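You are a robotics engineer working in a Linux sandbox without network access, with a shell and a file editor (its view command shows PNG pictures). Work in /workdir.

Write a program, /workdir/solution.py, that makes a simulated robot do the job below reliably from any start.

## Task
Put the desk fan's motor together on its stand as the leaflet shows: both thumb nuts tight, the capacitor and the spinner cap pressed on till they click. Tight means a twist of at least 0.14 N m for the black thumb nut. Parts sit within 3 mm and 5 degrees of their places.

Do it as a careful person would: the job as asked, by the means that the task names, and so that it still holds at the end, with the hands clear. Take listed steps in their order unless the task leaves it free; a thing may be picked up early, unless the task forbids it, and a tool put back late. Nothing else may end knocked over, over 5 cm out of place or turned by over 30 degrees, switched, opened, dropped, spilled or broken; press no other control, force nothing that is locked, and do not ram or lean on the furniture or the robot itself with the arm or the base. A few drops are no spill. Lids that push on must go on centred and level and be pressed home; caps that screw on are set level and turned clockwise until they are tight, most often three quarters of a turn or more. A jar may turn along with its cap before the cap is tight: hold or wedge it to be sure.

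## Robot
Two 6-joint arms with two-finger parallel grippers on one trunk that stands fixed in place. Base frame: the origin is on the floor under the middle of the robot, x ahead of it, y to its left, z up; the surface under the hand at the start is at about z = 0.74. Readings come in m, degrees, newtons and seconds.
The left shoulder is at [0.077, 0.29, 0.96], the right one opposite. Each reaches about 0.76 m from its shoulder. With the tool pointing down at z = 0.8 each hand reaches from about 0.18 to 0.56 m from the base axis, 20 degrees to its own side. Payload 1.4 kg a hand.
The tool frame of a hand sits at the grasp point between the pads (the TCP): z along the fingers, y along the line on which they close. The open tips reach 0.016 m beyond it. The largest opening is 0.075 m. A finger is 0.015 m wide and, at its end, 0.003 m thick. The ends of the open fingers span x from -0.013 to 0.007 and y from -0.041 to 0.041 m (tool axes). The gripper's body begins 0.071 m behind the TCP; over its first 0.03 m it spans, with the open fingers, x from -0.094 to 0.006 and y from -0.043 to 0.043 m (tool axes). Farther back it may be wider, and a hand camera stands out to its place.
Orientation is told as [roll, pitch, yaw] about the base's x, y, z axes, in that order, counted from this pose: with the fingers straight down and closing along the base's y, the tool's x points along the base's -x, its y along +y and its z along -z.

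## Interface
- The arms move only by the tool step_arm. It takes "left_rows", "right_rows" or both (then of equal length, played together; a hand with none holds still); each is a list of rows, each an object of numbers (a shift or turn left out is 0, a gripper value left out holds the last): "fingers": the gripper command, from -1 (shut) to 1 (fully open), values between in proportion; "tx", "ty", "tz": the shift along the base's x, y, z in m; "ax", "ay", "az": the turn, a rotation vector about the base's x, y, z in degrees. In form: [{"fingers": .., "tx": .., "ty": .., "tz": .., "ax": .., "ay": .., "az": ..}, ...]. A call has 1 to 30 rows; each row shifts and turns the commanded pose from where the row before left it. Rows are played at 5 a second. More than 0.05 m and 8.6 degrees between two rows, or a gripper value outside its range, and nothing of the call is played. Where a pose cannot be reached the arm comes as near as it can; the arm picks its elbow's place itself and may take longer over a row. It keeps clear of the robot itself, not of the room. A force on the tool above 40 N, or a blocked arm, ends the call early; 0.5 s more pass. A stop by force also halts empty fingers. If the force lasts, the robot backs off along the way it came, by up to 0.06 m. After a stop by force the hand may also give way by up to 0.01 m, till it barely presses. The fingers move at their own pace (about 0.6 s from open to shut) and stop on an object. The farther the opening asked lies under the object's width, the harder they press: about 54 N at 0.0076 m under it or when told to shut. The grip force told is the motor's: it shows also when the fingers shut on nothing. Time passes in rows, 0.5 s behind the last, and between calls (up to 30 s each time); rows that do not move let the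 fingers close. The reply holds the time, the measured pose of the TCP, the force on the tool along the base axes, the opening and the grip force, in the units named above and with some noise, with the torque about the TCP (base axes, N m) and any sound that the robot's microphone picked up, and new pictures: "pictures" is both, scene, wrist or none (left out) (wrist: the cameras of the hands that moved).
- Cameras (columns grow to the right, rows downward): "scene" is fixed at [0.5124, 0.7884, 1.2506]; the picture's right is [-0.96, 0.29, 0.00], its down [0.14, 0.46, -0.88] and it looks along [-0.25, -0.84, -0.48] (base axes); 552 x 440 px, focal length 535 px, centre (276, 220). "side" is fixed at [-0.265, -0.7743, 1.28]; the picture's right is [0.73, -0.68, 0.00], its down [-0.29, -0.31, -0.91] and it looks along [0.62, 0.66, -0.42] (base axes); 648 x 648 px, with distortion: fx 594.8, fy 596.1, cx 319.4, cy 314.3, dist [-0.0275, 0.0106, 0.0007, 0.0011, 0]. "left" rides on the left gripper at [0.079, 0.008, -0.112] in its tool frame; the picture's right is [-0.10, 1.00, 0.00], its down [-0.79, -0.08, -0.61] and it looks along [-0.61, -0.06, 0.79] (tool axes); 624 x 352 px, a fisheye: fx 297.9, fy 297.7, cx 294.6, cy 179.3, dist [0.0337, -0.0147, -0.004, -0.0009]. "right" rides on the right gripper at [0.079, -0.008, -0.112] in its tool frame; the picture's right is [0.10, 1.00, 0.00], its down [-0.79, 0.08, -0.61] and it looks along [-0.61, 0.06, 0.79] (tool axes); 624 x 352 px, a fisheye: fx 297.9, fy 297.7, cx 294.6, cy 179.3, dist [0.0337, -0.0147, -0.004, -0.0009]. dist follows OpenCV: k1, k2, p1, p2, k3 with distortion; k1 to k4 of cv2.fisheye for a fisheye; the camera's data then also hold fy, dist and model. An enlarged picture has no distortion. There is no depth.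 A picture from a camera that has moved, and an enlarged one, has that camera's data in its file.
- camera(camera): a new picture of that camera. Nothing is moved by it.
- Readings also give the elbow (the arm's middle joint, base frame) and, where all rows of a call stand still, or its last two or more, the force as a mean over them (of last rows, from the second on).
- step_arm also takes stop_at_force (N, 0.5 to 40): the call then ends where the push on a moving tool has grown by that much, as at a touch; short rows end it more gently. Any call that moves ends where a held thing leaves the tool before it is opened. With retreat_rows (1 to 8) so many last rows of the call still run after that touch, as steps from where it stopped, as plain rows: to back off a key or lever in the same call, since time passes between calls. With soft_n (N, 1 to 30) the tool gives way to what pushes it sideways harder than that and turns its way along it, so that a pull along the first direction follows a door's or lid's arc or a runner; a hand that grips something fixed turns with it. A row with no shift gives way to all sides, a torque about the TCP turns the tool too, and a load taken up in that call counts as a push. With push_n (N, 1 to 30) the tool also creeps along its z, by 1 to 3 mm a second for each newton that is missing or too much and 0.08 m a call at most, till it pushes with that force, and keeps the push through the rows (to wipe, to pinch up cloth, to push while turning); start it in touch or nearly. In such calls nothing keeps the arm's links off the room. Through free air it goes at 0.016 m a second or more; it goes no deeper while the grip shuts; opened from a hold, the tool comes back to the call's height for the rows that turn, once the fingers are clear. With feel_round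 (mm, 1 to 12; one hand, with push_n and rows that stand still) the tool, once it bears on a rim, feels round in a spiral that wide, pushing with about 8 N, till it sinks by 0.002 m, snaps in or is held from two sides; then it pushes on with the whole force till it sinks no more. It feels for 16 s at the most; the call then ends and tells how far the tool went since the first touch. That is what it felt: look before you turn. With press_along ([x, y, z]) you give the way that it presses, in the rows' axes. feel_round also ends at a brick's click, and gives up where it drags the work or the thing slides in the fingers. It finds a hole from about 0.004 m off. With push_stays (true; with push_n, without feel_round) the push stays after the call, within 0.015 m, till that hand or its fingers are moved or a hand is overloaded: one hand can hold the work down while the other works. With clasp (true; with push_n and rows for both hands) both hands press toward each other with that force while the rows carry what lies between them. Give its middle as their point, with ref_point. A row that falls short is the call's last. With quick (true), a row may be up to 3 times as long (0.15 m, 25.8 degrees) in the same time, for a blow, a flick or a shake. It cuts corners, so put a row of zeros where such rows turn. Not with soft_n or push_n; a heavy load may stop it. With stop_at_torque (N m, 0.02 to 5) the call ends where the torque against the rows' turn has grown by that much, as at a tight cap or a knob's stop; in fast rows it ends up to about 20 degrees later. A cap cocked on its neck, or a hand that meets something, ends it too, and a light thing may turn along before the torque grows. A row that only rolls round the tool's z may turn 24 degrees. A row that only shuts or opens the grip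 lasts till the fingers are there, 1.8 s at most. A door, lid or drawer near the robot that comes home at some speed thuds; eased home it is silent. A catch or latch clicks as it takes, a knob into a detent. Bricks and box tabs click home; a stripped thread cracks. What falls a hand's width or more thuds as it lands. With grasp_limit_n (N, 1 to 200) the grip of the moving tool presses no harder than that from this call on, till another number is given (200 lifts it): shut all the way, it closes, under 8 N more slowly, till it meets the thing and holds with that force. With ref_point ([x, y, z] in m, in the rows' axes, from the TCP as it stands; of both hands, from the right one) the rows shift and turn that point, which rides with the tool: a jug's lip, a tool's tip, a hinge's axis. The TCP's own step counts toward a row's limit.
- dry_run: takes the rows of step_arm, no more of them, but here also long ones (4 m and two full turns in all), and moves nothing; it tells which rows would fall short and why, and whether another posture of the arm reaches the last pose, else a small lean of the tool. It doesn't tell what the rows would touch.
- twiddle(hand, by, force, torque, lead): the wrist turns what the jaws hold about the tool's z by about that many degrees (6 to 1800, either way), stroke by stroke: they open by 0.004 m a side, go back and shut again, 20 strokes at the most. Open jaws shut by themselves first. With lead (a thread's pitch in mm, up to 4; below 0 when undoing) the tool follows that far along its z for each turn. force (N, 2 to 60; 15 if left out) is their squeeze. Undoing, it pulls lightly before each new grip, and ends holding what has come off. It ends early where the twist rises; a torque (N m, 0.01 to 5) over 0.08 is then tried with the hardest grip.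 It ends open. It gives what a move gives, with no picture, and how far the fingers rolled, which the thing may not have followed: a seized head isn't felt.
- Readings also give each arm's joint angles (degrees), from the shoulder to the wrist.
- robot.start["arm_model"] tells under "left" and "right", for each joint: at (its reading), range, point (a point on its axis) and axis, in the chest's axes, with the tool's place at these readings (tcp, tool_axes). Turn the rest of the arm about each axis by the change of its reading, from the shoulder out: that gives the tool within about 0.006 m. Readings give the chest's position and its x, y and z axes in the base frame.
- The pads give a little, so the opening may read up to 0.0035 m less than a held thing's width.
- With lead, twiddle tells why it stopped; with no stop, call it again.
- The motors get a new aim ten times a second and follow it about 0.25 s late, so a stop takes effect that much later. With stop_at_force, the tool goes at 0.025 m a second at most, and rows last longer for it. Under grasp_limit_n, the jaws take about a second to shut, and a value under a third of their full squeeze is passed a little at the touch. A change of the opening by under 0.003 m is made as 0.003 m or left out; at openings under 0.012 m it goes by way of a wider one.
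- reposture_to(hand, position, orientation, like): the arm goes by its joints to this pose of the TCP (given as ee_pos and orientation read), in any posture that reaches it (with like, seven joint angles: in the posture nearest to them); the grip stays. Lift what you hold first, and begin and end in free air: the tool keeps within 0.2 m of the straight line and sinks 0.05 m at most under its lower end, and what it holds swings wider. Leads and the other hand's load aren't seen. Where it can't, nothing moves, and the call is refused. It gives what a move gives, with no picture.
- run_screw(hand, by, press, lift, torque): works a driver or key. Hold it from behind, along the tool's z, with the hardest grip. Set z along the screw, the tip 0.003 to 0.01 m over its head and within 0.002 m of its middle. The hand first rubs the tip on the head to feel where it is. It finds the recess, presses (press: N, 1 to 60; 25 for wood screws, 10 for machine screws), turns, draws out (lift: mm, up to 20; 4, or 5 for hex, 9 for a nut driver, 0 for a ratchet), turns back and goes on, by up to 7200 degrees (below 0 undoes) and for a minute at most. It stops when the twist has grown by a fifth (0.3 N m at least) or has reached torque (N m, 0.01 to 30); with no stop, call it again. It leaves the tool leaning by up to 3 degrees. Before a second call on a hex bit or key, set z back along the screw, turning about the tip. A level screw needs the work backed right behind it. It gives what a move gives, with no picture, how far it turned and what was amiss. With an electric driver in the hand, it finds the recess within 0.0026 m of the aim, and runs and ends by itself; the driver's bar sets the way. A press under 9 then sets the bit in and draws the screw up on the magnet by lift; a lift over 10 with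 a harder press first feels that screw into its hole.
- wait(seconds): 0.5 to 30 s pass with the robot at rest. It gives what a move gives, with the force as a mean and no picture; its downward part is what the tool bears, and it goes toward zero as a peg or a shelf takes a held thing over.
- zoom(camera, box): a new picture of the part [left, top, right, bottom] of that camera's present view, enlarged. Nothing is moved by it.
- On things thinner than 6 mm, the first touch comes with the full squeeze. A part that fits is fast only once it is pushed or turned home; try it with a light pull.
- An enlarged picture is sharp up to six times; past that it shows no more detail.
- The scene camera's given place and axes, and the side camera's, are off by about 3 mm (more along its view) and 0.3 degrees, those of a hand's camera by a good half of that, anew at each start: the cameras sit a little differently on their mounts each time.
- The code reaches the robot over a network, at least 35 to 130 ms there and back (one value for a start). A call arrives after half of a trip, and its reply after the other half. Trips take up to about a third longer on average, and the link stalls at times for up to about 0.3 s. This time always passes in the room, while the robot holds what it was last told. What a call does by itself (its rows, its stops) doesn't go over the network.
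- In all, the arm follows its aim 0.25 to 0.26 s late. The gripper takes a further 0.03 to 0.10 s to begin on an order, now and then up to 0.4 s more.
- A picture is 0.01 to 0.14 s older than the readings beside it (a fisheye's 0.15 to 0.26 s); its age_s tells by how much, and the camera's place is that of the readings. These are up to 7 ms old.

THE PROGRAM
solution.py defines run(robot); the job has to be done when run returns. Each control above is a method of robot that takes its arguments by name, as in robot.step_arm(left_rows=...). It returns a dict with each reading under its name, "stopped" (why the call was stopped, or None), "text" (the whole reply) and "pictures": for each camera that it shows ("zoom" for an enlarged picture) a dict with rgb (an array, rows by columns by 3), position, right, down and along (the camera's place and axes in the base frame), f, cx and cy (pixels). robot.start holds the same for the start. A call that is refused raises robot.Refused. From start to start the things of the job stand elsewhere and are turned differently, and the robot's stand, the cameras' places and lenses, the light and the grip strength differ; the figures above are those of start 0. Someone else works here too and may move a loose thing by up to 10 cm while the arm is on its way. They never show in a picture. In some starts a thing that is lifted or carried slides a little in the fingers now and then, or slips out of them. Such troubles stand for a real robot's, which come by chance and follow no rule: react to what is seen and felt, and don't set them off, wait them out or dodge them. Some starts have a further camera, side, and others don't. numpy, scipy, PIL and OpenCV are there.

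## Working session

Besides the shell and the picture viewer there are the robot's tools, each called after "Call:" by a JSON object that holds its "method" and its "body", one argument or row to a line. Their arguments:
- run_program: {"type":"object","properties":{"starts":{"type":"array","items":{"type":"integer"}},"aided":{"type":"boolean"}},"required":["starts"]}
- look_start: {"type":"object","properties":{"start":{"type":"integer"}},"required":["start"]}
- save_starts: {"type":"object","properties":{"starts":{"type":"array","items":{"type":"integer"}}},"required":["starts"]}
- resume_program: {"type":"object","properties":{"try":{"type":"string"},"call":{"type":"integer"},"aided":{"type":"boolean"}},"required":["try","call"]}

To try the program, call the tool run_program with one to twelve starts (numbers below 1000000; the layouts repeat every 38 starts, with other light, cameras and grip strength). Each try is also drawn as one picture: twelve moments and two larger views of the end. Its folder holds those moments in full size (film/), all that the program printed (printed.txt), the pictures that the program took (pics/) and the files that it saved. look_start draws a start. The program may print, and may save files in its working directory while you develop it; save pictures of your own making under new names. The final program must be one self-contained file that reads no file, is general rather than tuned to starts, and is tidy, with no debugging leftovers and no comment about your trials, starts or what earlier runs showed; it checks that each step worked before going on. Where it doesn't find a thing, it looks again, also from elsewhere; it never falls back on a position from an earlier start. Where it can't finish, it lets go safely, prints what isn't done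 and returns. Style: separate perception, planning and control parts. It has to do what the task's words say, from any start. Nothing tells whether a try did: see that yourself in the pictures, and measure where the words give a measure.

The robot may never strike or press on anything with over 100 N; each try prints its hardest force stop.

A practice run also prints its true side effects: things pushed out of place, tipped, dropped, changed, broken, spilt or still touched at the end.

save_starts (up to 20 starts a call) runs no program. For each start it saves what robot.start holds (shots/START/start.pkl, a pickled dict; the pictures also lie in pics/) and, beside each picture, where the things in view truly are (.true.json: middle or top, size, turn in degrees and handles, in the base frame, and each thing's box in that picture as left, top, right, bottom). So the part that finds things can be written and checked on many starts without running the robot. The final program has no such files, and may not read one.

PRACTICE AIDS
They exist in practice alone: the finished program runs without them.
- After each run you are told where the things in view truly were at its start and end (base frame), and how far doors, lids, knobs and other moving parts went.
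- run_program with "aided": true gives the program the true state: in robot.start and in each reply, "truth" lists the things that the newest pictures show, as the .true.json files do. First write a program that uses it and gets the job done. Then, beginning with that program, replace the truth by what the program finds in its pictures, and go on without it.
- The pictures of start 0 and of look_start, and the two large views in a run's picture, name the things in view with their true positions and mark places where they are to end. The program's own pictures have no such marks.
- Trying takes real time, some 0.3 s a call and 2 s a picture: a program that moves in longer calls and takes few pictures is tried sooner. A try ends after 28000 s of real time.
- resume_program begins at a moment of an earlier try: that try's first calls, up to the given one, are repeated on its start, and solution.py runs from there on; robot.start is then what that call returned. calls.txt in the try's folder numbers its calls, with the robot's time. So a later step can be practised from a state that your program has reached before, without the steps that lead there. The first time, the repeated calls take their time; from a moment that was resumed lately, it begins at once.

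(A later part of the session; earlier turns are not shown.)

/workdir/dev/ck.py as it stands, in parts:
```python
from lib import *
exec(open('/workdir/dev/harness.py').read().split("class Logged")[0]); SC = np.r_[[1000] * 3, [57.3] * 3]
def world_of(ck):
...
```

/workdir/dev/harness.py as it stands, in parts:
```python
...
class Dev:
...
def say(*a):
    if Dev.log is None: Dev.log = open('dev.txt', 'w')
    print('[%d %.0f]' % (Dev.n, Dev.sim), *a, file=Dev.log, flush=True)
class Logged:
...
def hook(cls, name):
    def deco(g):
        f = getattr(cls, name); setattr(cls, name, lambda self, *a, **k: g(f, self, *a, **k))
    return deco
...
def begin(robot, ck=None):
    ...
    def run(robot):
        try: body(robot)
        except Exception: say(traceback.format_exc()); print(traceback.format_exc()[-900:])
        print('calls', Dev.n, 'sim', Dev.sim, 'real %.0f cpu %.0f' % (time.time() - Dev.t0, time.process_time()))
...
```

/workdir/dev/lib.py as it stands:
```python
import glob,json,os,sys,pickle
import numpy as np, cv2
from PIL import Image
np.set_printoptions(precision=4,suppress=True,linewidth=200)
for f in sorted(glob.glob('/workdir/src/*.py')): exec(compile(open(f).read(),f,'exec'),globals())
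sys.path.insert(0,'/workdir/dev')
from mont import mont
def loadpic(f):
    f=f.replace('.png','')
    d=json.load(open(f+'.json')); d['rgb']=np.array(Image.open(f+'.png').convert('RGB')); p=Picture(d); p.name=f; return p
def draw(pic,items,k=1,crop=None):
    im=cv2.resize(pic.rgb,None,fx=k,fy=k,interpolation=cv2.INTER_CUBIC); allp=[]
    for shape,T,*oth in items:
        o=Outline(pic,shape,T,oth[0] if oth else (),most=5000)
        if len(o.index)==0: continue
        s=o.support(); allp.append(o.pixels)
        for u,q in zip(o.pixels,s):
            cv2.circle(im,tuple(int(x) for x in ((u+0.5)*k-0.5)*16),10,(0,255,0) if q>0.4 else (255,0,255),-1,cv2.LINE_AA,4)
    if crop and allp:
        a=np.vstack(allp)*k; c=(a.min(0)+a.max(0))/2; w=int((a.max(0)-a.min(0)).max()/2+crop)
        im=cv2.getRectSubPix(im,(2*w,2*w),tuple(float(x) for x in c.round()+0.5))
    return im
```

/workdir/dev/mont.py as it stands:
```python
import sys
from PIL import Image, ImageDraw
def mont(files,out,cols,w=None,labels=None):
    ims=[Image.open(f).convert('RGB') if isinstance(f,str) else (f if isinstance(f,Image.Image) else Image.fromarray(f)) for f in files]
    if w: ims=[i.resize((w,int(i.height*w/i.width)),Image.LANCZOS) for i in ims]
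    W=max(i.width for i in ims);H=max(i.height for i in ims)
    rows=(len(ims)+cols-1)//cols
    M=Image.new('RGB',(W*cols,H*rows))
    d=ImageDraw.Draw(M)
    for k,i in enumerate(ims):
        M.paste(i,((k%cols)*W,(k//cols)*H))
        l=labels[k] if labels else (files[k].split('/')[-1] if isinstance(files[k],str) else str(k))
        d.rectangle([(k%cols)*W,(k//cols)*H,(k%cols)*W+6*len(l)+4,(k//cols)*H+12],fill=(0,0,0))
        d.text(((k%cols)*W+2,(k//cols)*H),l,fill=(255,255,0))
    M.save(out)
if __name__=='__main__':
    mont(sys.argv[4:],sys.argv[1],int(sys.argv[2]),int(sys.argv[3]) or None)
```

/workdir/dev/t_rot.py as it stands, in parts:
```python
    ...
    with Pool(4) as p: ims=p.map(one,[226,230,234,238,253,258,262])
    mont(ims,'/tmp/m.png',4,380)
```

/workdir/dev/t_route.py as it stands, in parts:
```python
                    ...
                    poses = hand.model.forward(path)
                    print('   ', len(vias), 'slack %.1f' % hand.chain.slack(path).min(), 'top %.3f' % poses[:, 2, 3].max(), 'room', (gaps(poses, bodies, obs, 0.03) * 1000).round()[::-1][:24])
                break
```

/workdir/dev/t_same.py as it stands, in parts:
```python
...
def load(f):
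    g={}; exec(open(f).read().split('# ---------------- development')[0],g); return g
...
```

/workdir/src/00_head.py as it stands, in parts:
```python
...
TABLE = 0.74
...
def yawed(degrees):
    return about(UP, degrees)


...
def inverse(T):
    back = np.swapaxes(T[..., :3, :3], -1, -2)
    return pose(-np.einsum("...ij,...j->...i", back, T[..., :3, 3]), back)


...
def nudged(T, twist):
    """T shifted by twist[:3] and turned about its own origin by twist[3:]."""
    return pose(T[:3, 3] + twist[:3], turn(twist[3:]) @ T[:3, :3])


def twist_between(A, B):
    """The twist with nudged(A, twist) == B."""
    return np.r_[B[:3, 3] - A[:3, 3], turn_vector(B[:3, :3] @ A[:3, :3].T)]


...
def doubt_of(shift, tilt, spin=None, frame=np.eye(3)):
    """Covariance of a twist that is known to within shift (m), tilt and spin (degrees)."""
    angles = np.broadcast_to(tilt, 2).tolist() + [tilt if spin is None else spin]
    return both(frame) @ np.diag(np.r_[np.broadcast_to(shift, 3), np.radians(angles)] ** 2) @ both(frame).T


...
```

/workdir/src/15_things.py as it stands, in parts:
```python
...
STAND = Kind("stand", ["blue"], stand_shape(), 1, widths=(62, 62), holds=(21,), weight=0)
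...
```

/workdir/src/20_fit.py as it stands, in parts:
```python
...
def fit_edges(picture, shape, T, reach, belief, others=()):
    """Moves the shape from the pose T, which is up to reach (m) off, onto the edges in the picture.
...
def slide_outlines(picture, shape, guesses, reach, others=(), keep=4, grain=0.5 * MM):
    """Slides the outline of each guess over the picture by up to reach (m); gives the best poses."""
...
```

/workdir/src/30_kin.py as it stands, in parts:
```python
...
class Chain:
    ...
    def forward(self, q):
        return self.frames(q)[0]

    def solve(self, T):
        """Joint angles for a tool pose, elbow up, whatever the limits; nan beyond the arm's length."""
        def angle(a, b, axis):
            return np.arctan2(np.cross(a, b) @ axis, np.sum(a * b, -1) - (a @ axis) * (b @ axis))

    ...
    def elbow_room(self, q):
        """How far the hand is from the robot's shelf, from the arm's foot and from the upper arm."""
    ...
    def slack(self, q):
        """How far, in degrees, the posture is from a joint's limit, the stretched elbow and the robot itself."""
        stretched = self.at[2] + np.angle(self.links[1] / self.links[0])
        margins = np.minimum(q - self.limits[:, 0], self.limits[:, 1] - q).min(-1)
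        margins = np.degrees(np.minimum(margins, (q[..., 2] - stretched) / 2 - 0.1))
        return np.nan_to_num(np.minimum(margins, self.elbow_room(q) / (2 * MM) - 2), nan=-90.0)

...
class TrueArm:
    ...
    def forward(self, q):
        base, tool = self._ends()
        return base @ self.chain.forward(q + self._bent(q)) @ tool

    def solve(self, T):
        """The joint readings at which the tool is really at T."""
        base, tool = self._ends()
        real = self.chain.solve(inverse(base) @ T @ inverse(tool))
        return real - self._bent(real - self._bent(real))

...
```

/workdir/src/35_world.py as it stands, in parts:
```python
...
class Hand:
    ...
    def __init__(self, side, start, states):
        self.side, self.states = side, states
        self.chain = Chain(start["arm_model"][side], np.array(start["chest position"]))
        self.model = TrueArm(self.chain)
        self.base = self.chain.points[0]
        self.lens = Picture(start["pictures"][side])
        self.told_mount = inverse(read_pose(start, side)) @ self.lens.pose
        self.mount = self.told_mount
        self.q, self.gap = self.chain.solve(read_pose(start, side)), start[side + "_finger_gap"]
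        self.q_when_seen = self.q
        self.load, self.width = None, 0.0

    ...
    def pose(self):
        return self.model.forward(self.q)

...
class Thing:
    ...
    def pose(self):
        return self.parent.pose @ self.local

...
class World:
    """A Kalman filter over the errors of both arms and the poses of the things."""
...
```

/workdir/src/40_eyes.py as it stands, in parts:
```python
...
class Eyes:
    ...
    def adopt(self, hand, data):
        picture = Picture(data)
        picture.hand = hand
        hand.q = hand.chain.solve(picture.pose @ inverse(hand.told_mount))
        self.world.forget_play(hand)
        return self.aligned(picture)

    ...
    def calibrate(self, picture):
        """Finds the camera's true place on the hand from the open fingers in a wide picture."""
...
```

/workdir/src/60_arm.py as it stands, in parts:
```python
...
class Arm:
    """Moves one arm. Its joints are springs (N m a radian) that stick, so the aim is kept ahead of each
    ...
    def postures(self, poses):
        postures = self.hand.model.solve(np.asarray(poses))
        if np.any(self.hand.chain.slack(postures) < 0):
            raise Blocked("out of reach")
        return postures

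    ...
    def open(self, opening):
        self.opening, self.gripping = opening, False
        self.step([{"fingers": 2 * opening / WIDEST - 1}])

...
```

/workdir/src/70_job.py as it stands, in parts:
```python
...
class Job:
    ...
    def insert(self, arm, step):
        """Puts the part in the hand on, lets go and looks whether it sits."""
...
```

View /workdir/runs/046_start516/film.png

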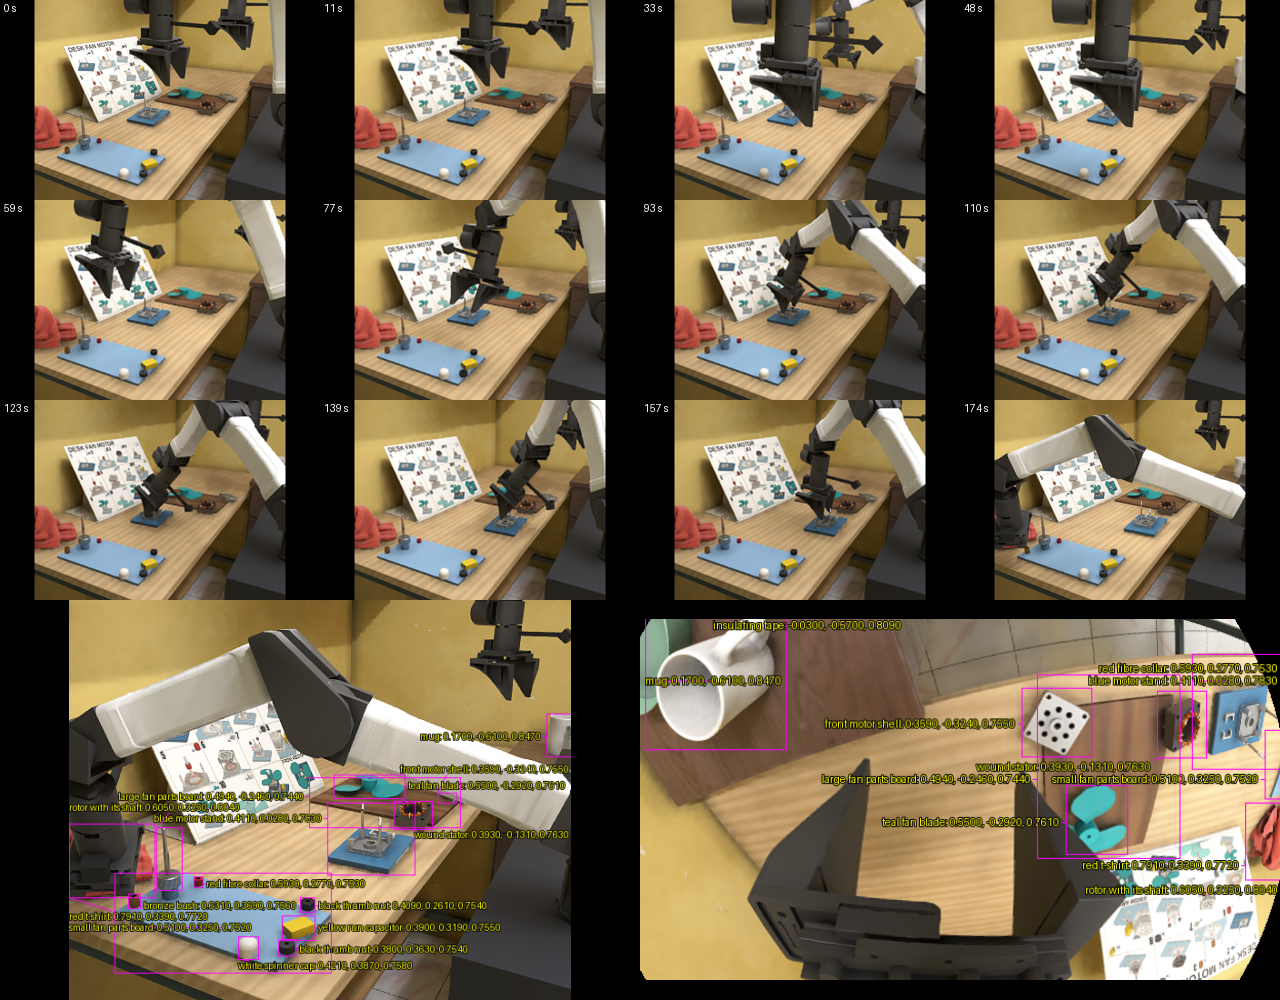

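```bash
cd /workdir; tail -32 runs/046_start516/calls.txt | tr '\n' ';'; echo; ls runs/046_start516/pics/*.png | tail -14; python3 - <<'E'
import sys; sys.path.insert(0,'/workdir/dev')
from lib import *
fs=sorted(glob.glob('/workdir/runs/046_start516/pics/*.png'),key=lambda f:int(os.path.basename(f).split('_')[0]))
ims=[]
for f in fs[-16:]:
    d=json.load(open(f.replace('.png','.json'))); print(os.path.basename(f), np.round(d['position'],3), np.round(d['along'],2))
    im=np.array(Image.open(f).convert('RGB')); cv2.putText(im,os.path.basename(f),(4,24),0,0.9,(255,255,0),2); ims.append(im)
mont(ims,'/tmp/m.png',4,380)
E
```

```text
43 118.9 s step_arm;44 120.4 s step_arm;45 121.6 s step_arm;46 123.2 s step_arm;47 124.8 s step_arm;48 126.4 s step_arm;49 128.0 s step_arm;50 129.4 s step_arm;51 131.0 s step_arm;52 132.4 s step_arm;53 133.8 s step_arm;54 134.9 s step_arm;55 136.7 s step_arm;56 137.7 s step_arm;57 139.2 s step_arm;58 139.3 s zoom;59 146.3 s step_arm;60 146.4 s zoom;61 148.3 s step_arm;62 149.9 s step_arm;63 151.4 s step_arm;64 152.4 s step_arm;65 153.4 s step_arm;66 154.6 s step_arm;67 155.6 s step_arm;68 156.9 s step_arm;69 157.0 s zoom;70 163.1 s step_arm;71 163.1 s zoom;72 166.5 s camera;73 174.2 s step_arm;74 174.3 s zoom;
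runs/046_start516/pics/032_zoom.png
runs/046_start516/pics/034_zoom.png
runs/046_start516/pics/035_zoom.png
runs/046_start516/pics/039_zoom.png
runs/046_start516/pics/041_zoom.png
runs/046_start516/pics/046_left.png
runs/046_start516/pics/047_zoom.png
runs/046_start516/pics/050_zoom.png
runs/046_start516/pics/076_zoom.png
runs/046_start516/pics/078_zoom.png
runs/046_start516/pics/089_zoom.png
runs/046_start516/pics/091_zoom.png
runs/046_start516/pics/092_left.png
runs/046_start516/pics/095_zoom.png
030_left.png [0.439 0.325 1.042] [-0.12 -0.28 -0.95]
031_zoom.png [0.439 0.325 1.042] [-0.12 -0.28 -0.95]
032_zoom.png [0.439 0.325 1.042] [-0.12 -0.28 -0.95]
034_zoom.png [0.439 0.325 1.042] [-0.12 -0.28 -0.95]
035_zoom.png [0.439 0.325 1.042] [-0.12 -0.28 -0.95]
039_zoom.png [0.437 0.037 0.862] [ 0.88  0.   -0.47]
041_zoom.png [0.449 0.035 0.872] [ 0.87  0.01 -0.49]
046_left.png [0.383 0.029 0.95 ] [ 0.82 -0.01 -0.57]
047_zoom.png [0.385 0.028 0.952] [ 0.83 -0.02 -0.56]
050_zoom.png [0.44  0.031 0.86 ] [ 0.95  0.01 -0.31]
076_zoom.png [0.276 0.043 0.848] [ 0.96  0.02 -0.29]
078_zoom.png [0.324 0.041 0.913] [ 0.65  0.01 -0.76]
089_zoom.png [0.323 0.044 0.909] [ 0.67  0.01 -0.74]
091_zoom.png [0.528 0.263 0.88 ] [ 0.65  0.64 -0.41]
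092_left.png [0.528 0.263 0.88 ] [ 0.65  0.64 -0.41]
095_zoom.png [0.654 0.346 0.907] [-0.2   0.17 -0.96]
```

View /tmp/m.png

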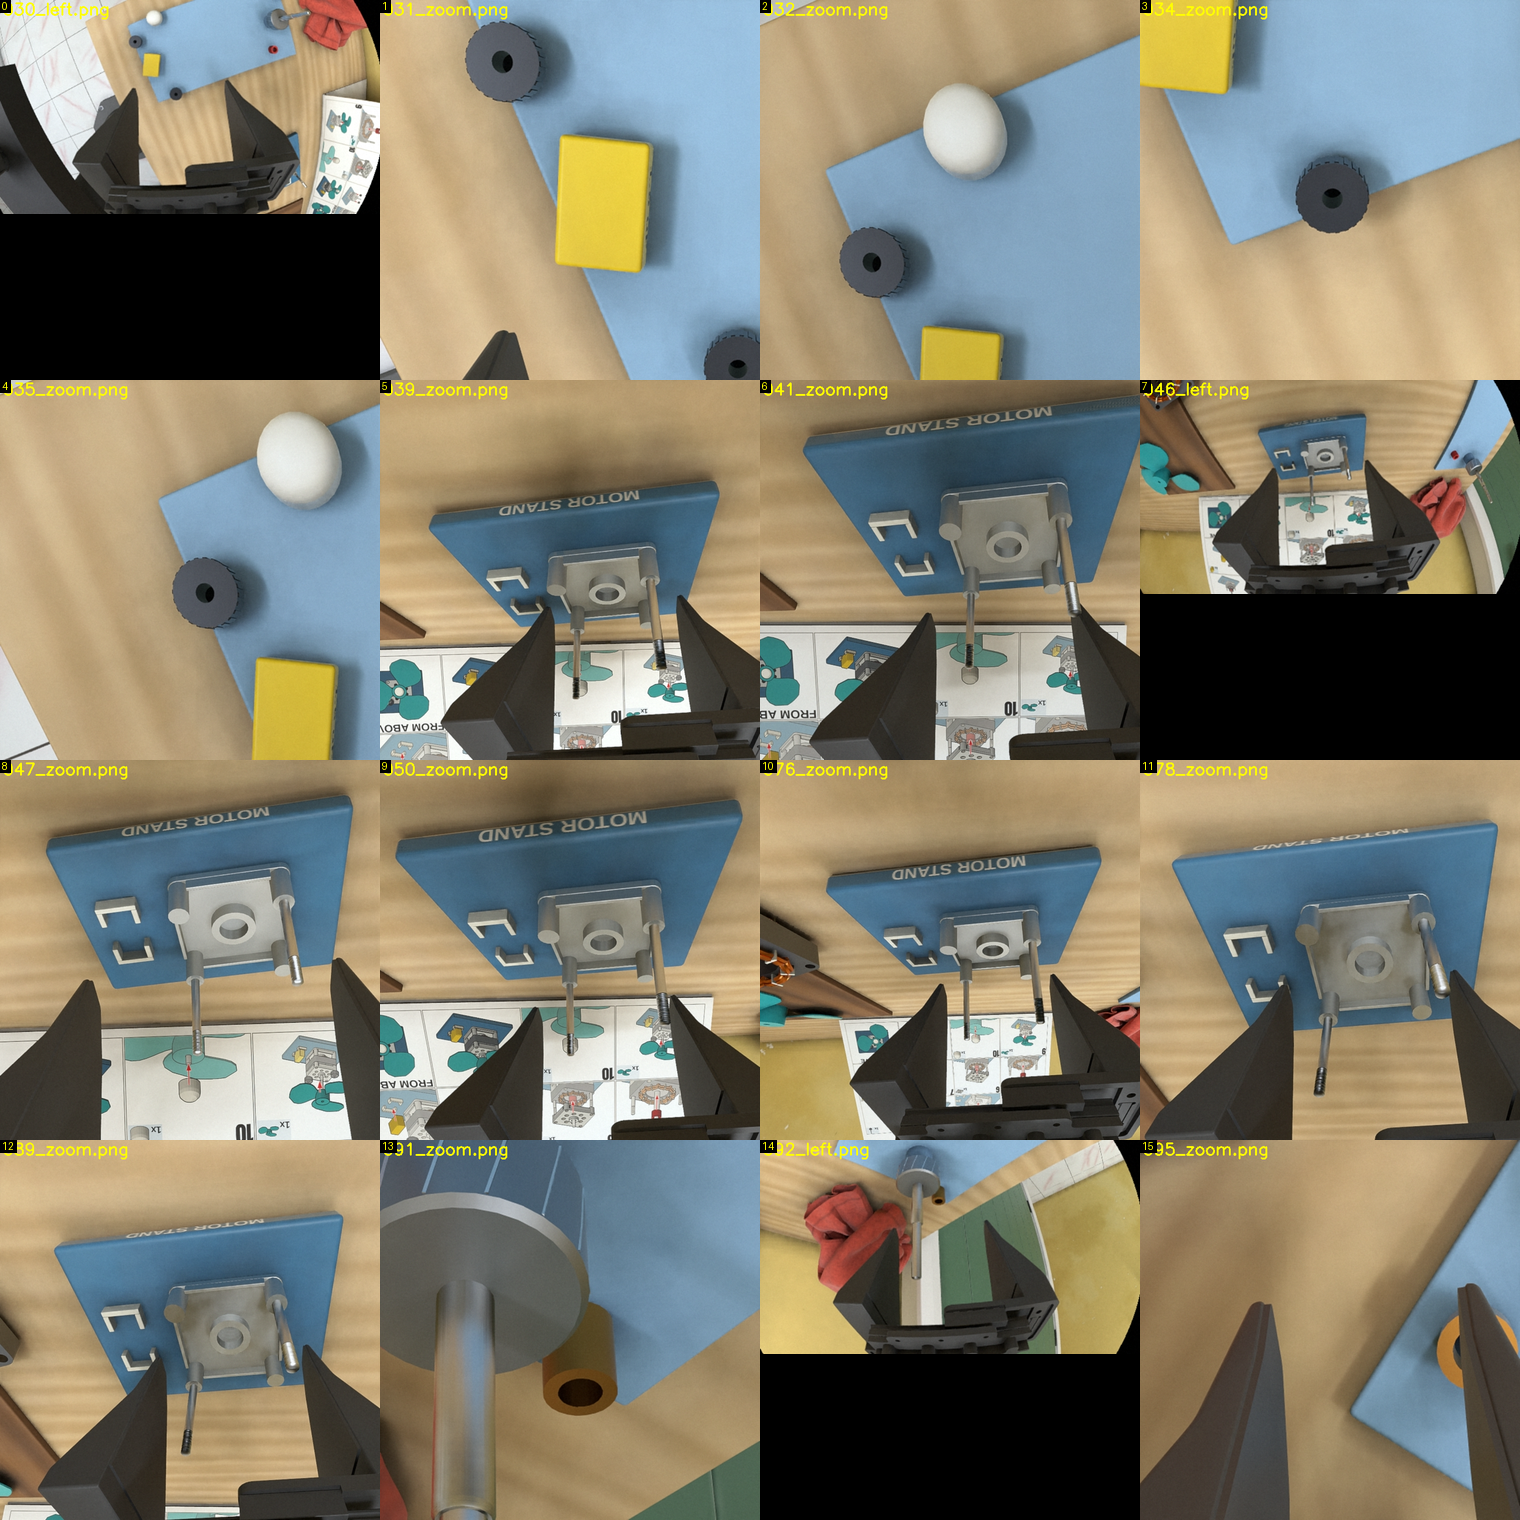

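```bash
cd /workdir; ls shots | tr '\n' ' '; python3 - <<'E'
import sys; sys.path.insert(0,'/workdir/dev')
from lib import *
st=pickle.load(open('/workdir/shots/22/start.pkl','rb')); w=World(st); h=w.hands[0]
# mount from this run's first picture
p0=loadpic('/workdir/runs/046_start516/pics/000_left.png')
for n in ('091_zoom','092_left','095_zoom'):
    p=loadpic('/workdir/runs/046_start516/pics/'+n)
    if 'zoom' in n: 
        print(n, p.pose[:3,:3].round(2).tolist(), p.centre, p.focal)
    q=h.chain.solve(p.pose@inverse(h.told_mount)); print(n,np.degrees(q),'slack',h.chain.slack(q),'limits',np.degrees(h.chain.limits).round().tolist(), h.chain.forward(q)[:3,3], 'room', h.chain.elbow_room(q), 'stretched', np.degrees(h.chain.at[2] + np.angle(h.chain.links[1] / h.chain.links[0])))
E
```

```text
0 1 10 11 12 13 14 15 16 17 18 19 2 20 21 22 23 24 25 26 27 28 29 3 30 31 32 33 34 35 36 37 4 5 6 7 8 9 091_zoom [[-0.68, 0.34, 0.65], [0.73, 0.24, 0.64], [0.06, 0.91, -0.41]] [332.6 844.3] [1585.4 1585.4]
091_zoom [ -1.8833  63.0008  46.463   50.732  110.4956  42.2439] slack 10.623165668146871 limits [[-148.0, 173.0], [-88.0, 118.0], [2.0, 175.0], [-88.0, 88.0], [2.0, 178.0], [-118.0, 118.0]] [0.6157 0.3491 0.8178] room 0.2177787361733822 stretched 13.757465737713346
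092_left [ -1.8844  63.0322  46.4778  50.7374 110.4998  42.251 ] slack 10.630608327559912 limits [[-148.0, 173.0], [-88.0, 118.0], [2.0, 175.0], [-88.0, 88.0], [2.0, 178.0], [-118.0, 118.0]] [0.6155 0.3491 0.8174] room 0.21777857998999842 stretched 13.757465737713346
095_zoom [[-0.83, -0.52, -0.21], [-0.56, 0.81, 0.17], [0.08, 0.26, -0.96]] [363.8 495.5] [1728.5 1728.5]
095_zoom [-16.7421  84.6531  19.5212  72.8816  66.9689 114.3428] slack -2.8476936692666626 limits [[-148.0, 173.0], [-88.0, 118.0], [2.0, 175.0], [-88.0, 88.0], [2.0, 178.0], [-118.0, 118.0]] [0.6295 0.3651 0.7725] room 0.1903184947829863 stretched 13.757465737713346
```

Call:
{"method": "save_starts", "body": {
  "starts": [516,526]
}}

```text
shots/516: start.pkl, pics/000_scene.true.json, pics/000_right.true.json, pics/000_left.true.json, pics/000_side.true.json
shots/526: start.pkl, pics/000_scene.true.json, pics/000_right.true.json, pics/000_left.true.json, pics/000_side.true.json
```

```bash
cd /workdir; cat > dev/replay.py <<'E'
import sys; sys.path.insert(0,'/workdir/dev')
from lib import *
run_dir, start = sys.argv[1], sys.argv[2]
os.makedirs('/tmp/replay', exist_ok=True); os.chdir('/tmp/replay'); os.system('rm -rf ov cases *.pkl')
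exec(open('/workdir/dev/harness.py').read())
fs=sorted(glob.glob(run_dir+'/pics/*.png'),key=lambda f:int(os.path.basename(f).split('_')[0])); fs=[f for f in fs if not os.path.basename(f).startswith('000')]
class Fake:
    start=pickle.load(open(f'/workdir/shots/{start}/start.pkl','rb'))
    class Refused(Exception): pass
    def nxt(s,key):
        if not fs: raise SystemExit('end')
        f=fs.pop(0); say('PIC',os.path.basename(f),key)
        if ('zoom' in f)!=(key=='zoom'): raise SystemExit('diverged at '+f)
        d=json.load(open(f.replace('.png','.json'))); d['rgb']=np.array(Image.open(f).convert('RGB')); return {'pictures':{key:d}}
    def camera(s,camera): return s.nxt(camera)
    def zoom(s,camera,box): return s.nxt('zoom')
def play(self,postures,opening=None,push=None,quick=False):
    self.hand.q=np.array(postures[-1]); say('play to',np.degrees(self.hand.q),'slack %.1f'%self.hand.chain.slack(self.hand.q), self.hand.pose[:3,3]*1000)
    if opening is not None: self.opening=self.hand.gap=opening
Arm.play=play; Arm.relax=lambda s:None
def op(s,o): s.opening=s.hand.gap=o; s.gripping=False
Arm.open=op
def shut(s,n): s.hand.gap=Dev.width-0.002; s.gripping=True
Arm.shut=shut
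@hook(Job,'take')
def _(f,self,hand,thing,grasp,n): Dev.width=grasp.width; return f(self,hand,thing,grasp,n)
@hook(Eyes,'adopt')
def _(f,self,hand,data):
    r=f(self,hand,data); say('  q',np.degrees(hand.q),'at',hand.pose[:3,3]*1000,'zero',np.degrees(hand.model.errors[:10])); return r
job=begin(Fake()); job.run()
E
sleep 20; OMP_NUM_THREADS=1 timeout 500 python3 dev/replay.py /workdir/runs/046_start516 516; grep -v "glide\|sightings\|>gaze\|<gaze" /tmp/replay/dev.txt | cut -c7-190 | awk '/PIC 030/{p=1} p' | grep -v "identify\|FOUND"  | head -120
```

```text
Setback: the stand is not where it was
 PIC 030_left.png left
   q [ 16.81  22.01 100.42  58.44 110.08 -86.31] at [436.3  295.6  909.62] zero [-1.39  0.   -0.08  0.1  -1.43 -3.75 -0.08 -0.04 -0.15  0.35]
 match stand score 0.66 share 0.15 inn [ 3.51  4.72 -5.74  0.68  1.88  0.45] sd [2.08 2.16 1.78 0.37 0.44 0.24] chi 20 t 1.1
 match small board score 0.60 share 0.72 inn [-0.81 -1.35 -0.17 -0.12 -0.86 -0.06] sd [1.09 1.02 1.22 0.26 0.31 0.2 ] chi 5 t 0.8
 match large board score 0.76 share 0.10 inn [-1.47 -0.13 -0.66  0.04  0.21 -0.05] sd [0.98 0.82 1.61 0.2  0.25 0.19] chi 1 t 0.6
 PIC 031_zoom.png zoom
   q [ 16.83  21.99 100.46  58.44 110.08 -86.31] at [433.97 292.64 908.62] zero [-1.12  0.05  0.2  -0.88 -1.67 -3.43 -0.09 -0.   -0.06  0.74]
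 PIC 032_zoom.png zoom
   q [ 16.83  21.96 100.5   58.42 110.09 -86.33] at [433.85 292.68 908.61] zero [-1.12  0.05  0.2  -0.88 -1.67 -3.43 -0.09 -0.   -0.06  0.74]
 PIC 034_zoom.png zoom
   q [ 16.85  21.94 100.53  58.41 110.09 -86.33] at [433.73 292.62 908.6 ] zero [-1.12  0.05  0.2  -0.88 -1.67 -3.43 -0.09 -0.   -0.06  0.74]
 PIC 035_zoom.png zoom
   q [ 16.86  21.91 100.56  58.42 110.1  -86.33] at [433.62 292.64 908.69] zero [-1.12  0.05  0.2  -0.88 -1.67 -3.43 -0.09 -0.   -0.06  0.74]
 <survey None cpu 71.5
 >slide_stand
 >sites
 <sites Goal cpu 0.9
 >take left stand Reach(steep 25 w 62 open 74 at [563.36  38.8  773.97]) 200
 play to [ 30.29  64.66  48.13  46.61 104.41  32.57] slack 11.5 [563.35  38.76 803.98]
 PIC 039_zoom.png zoom
   q [ 29.55  65.99  46.18  47.29 103.58  30.84] at [568.12  43.45 800.61] zero [-1.12  0.05  0.2  -0.88 -1.67 -3.43 -0.09 -0.   -0.06  0.74]
 match stand score 0.69 share 0.97 inn [13.27  1.2   6.3   0.12  2.01 -0.19] sd [2.62 2.18 2.72 0.33 0.36 0.24] chi 118 t 1.9
 play to [ 29.31  73.25  29.29  57.9  103.51  31.65] slack 2.0 [569.2   33.79 803.25]
 PIC 041_zoom.png zoom
   q [ 28.94  73.68  29.08  58.02 102.74  30.94] at [568.93  35.5  799.85] zero [ 0.14  2.12 -0.7  -2.28 -1.5  -2.17 -0.1  -0.03  0.3   0.24]
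 match stand score 0.14 share 0.99 inn [ 0.29  1.31  0.76  0.1   0.12 -1.06] sd [0.86 0.81 0.65 0.16 0.19 0.17] chi 27 t 0.5
 RECOVER Setback('the stand is not where it was') take < slide_stand < persist
 >rise 0.015
 play to [ 28.94  73.8   27.7   59.28 102.74  30.94] slack 1.2 [568.92  35.48 804.86]
 <rise True cpu 0.1
 >find stand
 play to [30.63 51.19 55.44 56.   96.19 17.12] slack 15.1 [505.97  41.92 871.23]
 PIC 046_left.png left
   q [ 33.09  54.99  49.13  62.13 101.38  33.65] at [496.39  25.32 866.45] zero [ 0.14  2.12 -0.7  -2.28 -1.5  -2.17 -0.1  -0.03  0.3   0.24]
 match small board score 0.80 share 0.60 inn [ 6.24 -1.8   0.04 -0.63 -0.05 -1.09] sd [1.31 1.1  1.09 0.19 0.21 0.19] chi 27 t 0.7
 match large board score 0.53 share 0.52 inn [ 0.81 -1.61  2.88 -0.62 -1.14 -0.75] sd [1.23 0.74 1.02 0.11 0.14 0.2 ] chi 45 t 0.1
 PIC 047_zoom.png zoom
   q [ 33.09  54.99  48.49  62.13 101.39  33.66] at [496.78  23.28 867.13] zero [ 0.33  2.4  -0.91 -1.93 -1.72 -1.96 -0.08 -0.06  0.31  0.2 ]
 <find None cpu 7.1
 >slide_stand
 >sites
 <sites Goal cpu 0.8
 >take left stand Reach(steep 35 w 62 open 74 at [562.95  30.64 772.43]) 200
 play to [ 30.98  57.64  62.59  31.57 108.83  30.61] slack 18.7 [562.94  30.59 802.44]
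 PIC 050_zoom.png zoom
   q [ 30.92  58.03  59.8   32.68 108.68  30.49] at [570.75  25.7  813.59] zero [ 0.74  2.53 -1.36 -1.22 -1.48 -1.8  -0.08 -0.12  0.21  0.13]
 match stand score 0.74 share 1.00 inn [ 3.26 -3.34 -1.49 -0.23  0.62 -0.29] sd [1.07 1.01 0.73 0.18 0.19 0.2 ] chi 55 t 0.4
 play to [ 30.98  60.14  60.94  30.92 108.58  30.66] slack 17.9 [564.91  29.27 789.95]
 play to [ 31.    61.93  61.75  28.33 108.59  30.68] slack 18.3 [564.91  29.27 771.95]
 <take left cpu 0.9
 >haul T[400.17  44.85 773.77]
 play to [ 31.93  57.77  69.84  24.61 109.07  31.55] slack 22.3 [546.59  30.96 772.16]
 play to [ 32.91  54.1   76.91  21.45 109.58  32.48] slack 25.9 [528.28  32.69 772.37]
 play to [ 33.96  50.77  83.27  18.69 110.11  33.48] slack 29.0 [509.98  34.42 772.57]
 play to [ 35.09  47.7   89.07  16.26 110.67  34.55] slack 31.9 [491.68  36.15 772.77]
 play to [ 36.29  44.83  94.44  14.11 111.26  35.71] slack 34.6 [473.37  37.88 772.97]
 play to [ 37.58  42.12  99.44  12.21 111.89  36.95] slack 37.1 [455.07  39.61 773.18]
 play to [ 38.97  39.55 104.12  10.53 112.55  38.3 ] slack 39.5 [436.76  41.34 773.38]
 play to [ 40.46  37.1  108.51   9.08 113.25  39.76] slack 41.7 [418.46  43.07 773.58]
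 play to [ 42.06  34.76 112.65   7.85 113.98  41.34] slack 37.1 [400.16  44.81 773.78]
 play to [ 42.06  34.76 112.65   7.85 113.98  41.34] slack 37.1 [400.16  44.81 773.78]
 <haul None cpu 0.4
 >rise
 play to [ 42.01  30.29 111.36  13.56 113.96  41.29] slack 37.2 [400.14  44.76 803.8 ]
 <rise True cpu 0.1
 PIC 076_zoom.png zoom
   q [ 42.09  30.83 111.63  11.71 114.85  41.08] at [404.06  42.96 801.59] zero [ 0.81  2.54  0.18 -3.57 -1.39 -1.99 -0.1   0.02  0.38 -0.08]
 match stand score 0.75 share 1.00 inn [ 7.19 -2.81 -3.64  0.35  1.05  0.1 ] sd [4.6  4.62 1.02 0.21 0.2  1.6 ] chi 25 t 2.0
 >sites
 <sites None cpu 0.8
 <slide_stand None cpu 5.7
 CHECKPOINT 0 call 25
 MOUNT 0 bush
 >inspect bush
 play to [ -1.62  62.39  48.75  49.06 110.86  41.83] slack 11.8 [613.56 346.21 817.03]
 PIC 078_zoom.png zoom
   q [33.85 50.07 72.81 55.71 92.87 38.23] at [403.19  41.5  803.42] zero [ 0.62  2.11  0.14 -4.02 -1.09 -1.94 -0.07  0.17  0.04 -0.2 ]
 PIC 089_zoom.png leftdiverged at /workdir/runs/046_start516/pics/089_zoom.png
```

```bash
cd /workdir; grep "PIC\|match \|  q \|FOUND\|identify stand" /tmp/replay/dev.txt | cut -c7-190 | awk '/PIC.*zoom/{z=1} /PIC.*(left|right)/{z=0} !(z && /PIC|  q /)' | head -60; ls /tmp/replay/ov | tr '\n' ' '
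```

```text
  q [ 6.67 14.26 88.12 78.72 89.87  6.66] at [345.7  261.14 981.04] zero [0.   0.   0.   0.   0.   0.   0.03 0.03 0.5  0.4 ]
  q [40.88 11.03 82.42 86.56 89.72 40.78] at [ 256.1   -91.28 1022.59] zero [0.   0.   0.   0.   0.   0.   0.03 0.03 0.5  0.4 ]
PIC 001_left.png left
  q [ 6.62 14.25 88.12 78.72 89.87  6.65] at [345.7  261.39 981.04] zero [0.   0.   0.   0.   0.   0.   0.03 0.03 0.5  0.4 ]
identify stand score 0.63 share 0.43 tilt 4 [546.87  46.63 782.49] t 4.1
identify stand score 0.00 share 0.00 tilt 0 [ 533.49 -256.7   784.28] t 3.5
FOUND large board [ 509.81 -233.15  744.03] tilt 0 []
FOUND small board [485.08 327.41 743.99] tilt 0 []
PIC 005_right.png right
  q [40.86 11.02 82.44 86.55 89.71 40.76] at [ 256.1   -91.37 1022.59] zero [0.   0.   0.   0.   0.   0.   0.03 0.03 0.5  0.4 ]
match small board score 0.73 share 0.78 inn [ 26.99 -19.52 -22.45  -1.88   1.46  -4.11] sd [35.59 28.13 27.79  2.4   2.67  4.13] chi 4 t 0.7
match large board score 0.62 share 0.87 inn [ 1.34 -9.52  3.02  0.16  0.81 -2.54] sd [6.88 4.32 7.09 0.47 0.67 0.85] chi 47 t 0.8
identify stand score 0.75 share 0.97 tilt 0 [566.46  34.2  780.23] t 4.8
FOUND stand [562.89  32.33 784.08] tilt 0 []
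PIC 011_right.png right
  q [ 7.2  35.9  61.56 74.48 91.84 10.41] at [ 474.3  -241.67  955.76] zero [ 0.9  -0.26  0.07 -2.14 -0.23 -2.26  0.02  0.04  0.49  0.4 ]
match stand score 0.56 share 1.00 inn [-2.37 -8.03 -6.18 -0.42  0.08 -0.09] sd [5.23 8.17 3.75 0.39 0.35 0.23] chi 3 t 1.9
match small board score 0.75 share 0.67 inn [-0.08  0.61 -0.16 -0.15  0.09 -0.04] sd [1.64 1.79 1.83 0.2  0.21 0.28] chi 0 t 0.6
match large board score 0.78 share 0.59 inn [-0.1  -0.14 -0.16 -0.05  0.1  -0.77] sd [1.27 1.36 1.67 0.15 0.19 0.25] chi 5 t 0.6
FOUND fan blade [ 558.12 -268.16  761.19] tilt 0 []
PIC 015_right.png right
  q [ 19.47  34.62  78.02  73.3   99.84 -67.81] at [ 438.   -229.69  909.64] zero [ 1.29 -0.48  0.38 -1.93 -0.41 -0.92 -0.01  0.06  0.5   0.43]
match large board score 0.78 share 0.63 inn [ 1.21  1.68 -0.4  -0.01 -0.06 -0.04] sd [2.06 1.74 1.04 0.35 0.35 0.23] chi 1 t 0.6
FOUND shell [ 358.58 -320.31  756.3 ] tilt 8 []
 FOUND stator [ 388.35 -126.62  762.98] tilt 14 []
 PIC 022_left.png left
   q [-3.83 30.21 71.82 67.81 90.58 -2.85] at [467.84 334.2  951.32] zero [-0.42  0.01 -0.43  0.48 -1.49 -2.02  0.03 -0.    0.5   0.4 ]
 match stand score 0.51 share 1.00 inn [-1.56 -7.84 -1.3  -0.77  1.81  0.3 ] sd [2.48 3.18 2.16 0.26 0.37 0.25] chi 11 t 1.4
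 match small board score 0.79 share 0.53 inn [ 0.69 -3.38 -7.59 -0.76  1.34 -0.52] sd [1.17 1.21 1.66 0.21 0.29 0.24] chi 32 t 0.7
 match large board score 0.82 share 0.37 inn [-4.33  0.06  2.71  0.23  1.26 -0.24] sd [1.23 0.89 1.4  0.16 0.22 0.22] chi 13 t 0.6
 FOUND rotor [605.39 329.52 801.31] tilt 3 []
 FOUND bush [632.16 373.35 749.08] tilt 1 []
 FOUND collar [595.44 280.33 746.19] tilt 2 []
 PIC 030_left.png left
   q [ 16.81  22.01 100.42  58.44 110.08 -86.31] at [436.3  295.6  909.62] zero [-1.39  0.   -0.08  0.1  -1.43 -3.75 -0.08 -0.04 -0.15  0.35]
 match stand score 0.66 share 0.15 inn [ 3.51  4.72 -5.74  0.68  1.88  0.45] sd [2.08 2.16 1.78 0.37 0.44 0.24] chi 20 t 1.1
 match small board score 0.60 share 0.72 inn [-0.81 -1.35 -0.17 -0.12 -0.86 -0.06] sd [1.09 1.02 1.22 0.26 0.31 0.2 ] chi 5 t 0.8
 match large board score 0.76 share 0.10 inn [-1.47 -0.13 -0.66  0.04  0.21 -0.05] sd [0.98 0.82 1.61 0.2  0.25 0.19] chi 1 t 0.6
 FOUND capacitor [394.52 321.18 759.58] tilt 80 []
 FOUND spinner cap [425.99 389.08 752.14] tilt 25 []
 FOUND thumb nut [413.07 263.61 754.75] tilt 1 []
 FOUND thumb nut [384.86 365.6  755.81] tilt 3 []
 match stand score 0.69 share 0.97 inn [13.27  1.2   6.3   0.12  2.01 -0.19] sd [2.62 2.18 2.72 0.33 0.36 0.24] chi 118 t 1.9
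 match stand score 0.14 share 0.99 inn [ 0.29  1.31  0.76  0.1   0.12 -1.06] sd [0.86 0.81 0.65 0.16 0.19 0.17] chi 27 t 0.5
 PIC 046_left.png left
   q [ 33.09  54.99  49.13  62.13 101.38  33.65] at [496.39  25.32 866.45] zero [ 0.14  2.12 -0.7  -2.28 -1.5  -2.17 -0.1  -0.03  0.3   0.24]
 match small board score 0.80 share 0.60 inn [ 6.24 -1.8   0.04 -0.63 -0.05 -1.09] sd [1.31 1.1  1.09 0.19 0.21 0.19] chi 27 t 0.7
 match large board score 0.53 share 0.52 inn [ 0.81 -1.61  2.88 -0.62 -1.14 -0.75] sd [1.23 0.74 1.02 0.11 0.14 0.2 ] chi 45 t 0.1
 identify stand score 0.78 share 1.00 tilt 2 [568.78  21.16 778.75] t 5.0
 FOUND stand [567.82  18.3  782.92] tilt 0 []
 match stand score 0.74 share 1.00 inn [ 3.26 -3.34 -1.49 -0.23  0.62 -0.29] sd [1.07 1.01 0.73 0.18 0.19 0.2 ] chi 55 t 0.4
 match stand score 0.75 share 1.00 inn [ 7.19 -2.81 -3.64  0.35  1.05  0.1 ] sd [4.6  4.62 1.02 0.21 0.2  1.6 ] chi 25 t 2.0
 PIC 089_zoom.png left
0002_0001.jpg 0003_0002.jpg 0003_0003.jpg 0003_0004.jpg 0004_0005.jpg 0005_0006.jpg 0006_0007.jpg 0007_0008.jpg 0009_0009.jpg 0010_0010.jpg 0011_0011.jpg 0012_0012.jpg 0013_0013.jpg 0014_0014.jpg 0015_0015.jpg 0016_0016.jpg 0017_0017.jpg 0018_0018.jpg 0019_0019.jpg 0021_0020.jpg 0022_0021.jpg 0023_0022.jpg 0026_0023.jpg 
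```

```bash
cd /workdir; cat > /tmp/v.py <<'E'
import sys; sys.path.insert(0,'/workdir/dev')
from lib import *
st=pickle.load(open('/workdir/shots/516/start.pkl','rb')); w=World(st); E=Eyes(None,w)
for h in w.hands:
    p=E.adopt(h,st['pictures'][h.side]); f=E.calibrate(p); print(h.side,f.score,twist_between(h.told_mount,h.mount)*np.r_[[1000]*3,[57.3]*3], {k:v for k,v in st['pictures'][h.side].items() if k in('f','fy','cx','cy','dist','age_s')})
st0=pickle.load(open('/workdir/shots/22/start.pkl','rb'))
print({k:v for k,v in st0['pictures']['left'].items() if k in('f','fy','cx','cy','dist','age_s')})
R='/workdir/runs/046_start516/pics/'
ims=[]
for n,c,yaw in (('039_zoom',(0.567,0.021),-88),('041_zoom',(0.567,0.021),-88),('047_zoom',(0.567,0.021),-88),('050_zoom',(0.567,0.021),-88),('076_zoom',(0.411,0.028),-87),('078_zoom',(0.411,0.028),-87),('089_zoom',(0.411,0.028),-87)):
    d=json.load(open(R+n+'.json')); d['rgb']=np.array(Image.open(R+n+'.png').convert('RGB'))
    h=w.hands[0]; p=E.adopt(h,d); Rz=yawed(yaw); T=pose(np.r_[c,0.783]-Rz@STAND.shape.centre,Rz); T[2,3]=TABLE
    best=None
    rng=np.random.default_rng(0)
    G=[nudged(T,rng.normal(size=6)*np.r_[[0.008]*3,[0.03]*3]) for _ in range(40)]
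    for S in slide_outlines(p,STAND.shape,G,0.03,(),6,0.001):
        f=fit_edges(p,STAND.shape,S,0.005,(S,np.linalg.inv(doubt_of(0.02,5))))
        f=fit_edges(p,STAND.shape,f.pose,0.002,(f.pose,np.linalg.inv(doubt_of(0.02,5))))
        if best is None or f.score>best.score: best=f
    X=inverse(best.pose)@p.pose; true_cam=T@X
    print(n,'age',d.get('age_s'),'score %.2f'%best.score,'q',np.degrees(h.q).round(1),'true-minus-read',(twist_between(h.chain.forward(h.q),true_cam@inverse(h.mount))*np.r_[[1000]*3,[57.3]*3]).round(1))
    ims.append(draw(p,[(STAND.shape,best.pose)]))
mont(ims,'/tmp/m.png',4,400)
E
OMP_NUM_THREADS=1 python3 /tmp/v.py
```

```text
left 0.8365566521241464 [ 1.3246  0.1321 -1.9107 -0.0826  0.0406  0.0454] {'f': 297.9, 'cx': 294.6, 'cy': 179.3, 'fy': 297.7, 'dist': array([ 0.0337, -0.0147, -0.004 , -0.0009]), 'age_s': 0.178}
right 0.8081766932491635 [ 2.5612 -2.2982 -2.4462 -0.0731  0.0283  0.0377] {'f': 297.9, 'cx': 294.6, 'cy': 179.3, 'fy': 297.7, 'dist': array([ 0.0337, -0.0147, -0.004 , -0.0009]), 'age_s': 0.208}
{'f': 297.9, 'cx': 294.6, 'cy': 179.3, 'fy': 297.7, 'dist': array([ 0.0337, -0.0147, -0.004 , -0.0009]), 'age_s': 0.214}
039_zoom age 0.157 score 0.75 q [ 29.6  66.   46.2  47.3 103.6  30.8] true-minus-read [-2.1 -1.8  2.7 -0.4 -2.4 -2.5]
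041_zoom age 0.178 score 0.76 q [ 28.9  73.7  29.1  58.  102.7  30.9] true-minus-read [ 5.4 -8.9 17.8 -1.6 -4.8 -2.7]
047_zoom age 0.174 score 0.78 q [ 33.1  55.   48.5  62.1 101.4  33.7] true-minus-read [-2.7 -3.8  0.8 -0.7 -2.4 -2.5]
050_zoom age 0.174 score 0.76 q [ 30.9  58.   59.8  32.7 108.7  30.5] true-minus-read [-2.5 -1.7  4.4 -0.  -2.3 -2.4]
076_zoom age 0.156 score 0.74 q [ 42.1  30.8 111.6  11.7 114.9  41.1] true-minus-read [-3.8 -5.6  3.9 -0.4 -2.1 -1.9]
078_zoom age 0.156 score 0.73 q [33.8 50.1 72.8 55.7 92.9 38.2] true-minus-read [-0.8 -3.9 -1.3 -1.5 -2.7 -1.8]
089_zoom age 0.157 score 0.72 q [33.7 48.6 75.6 53.  93.9 38.4] true-minus-read [-2.2 -5.4 -1.2 -1.4 -2.6 -2.1]
```

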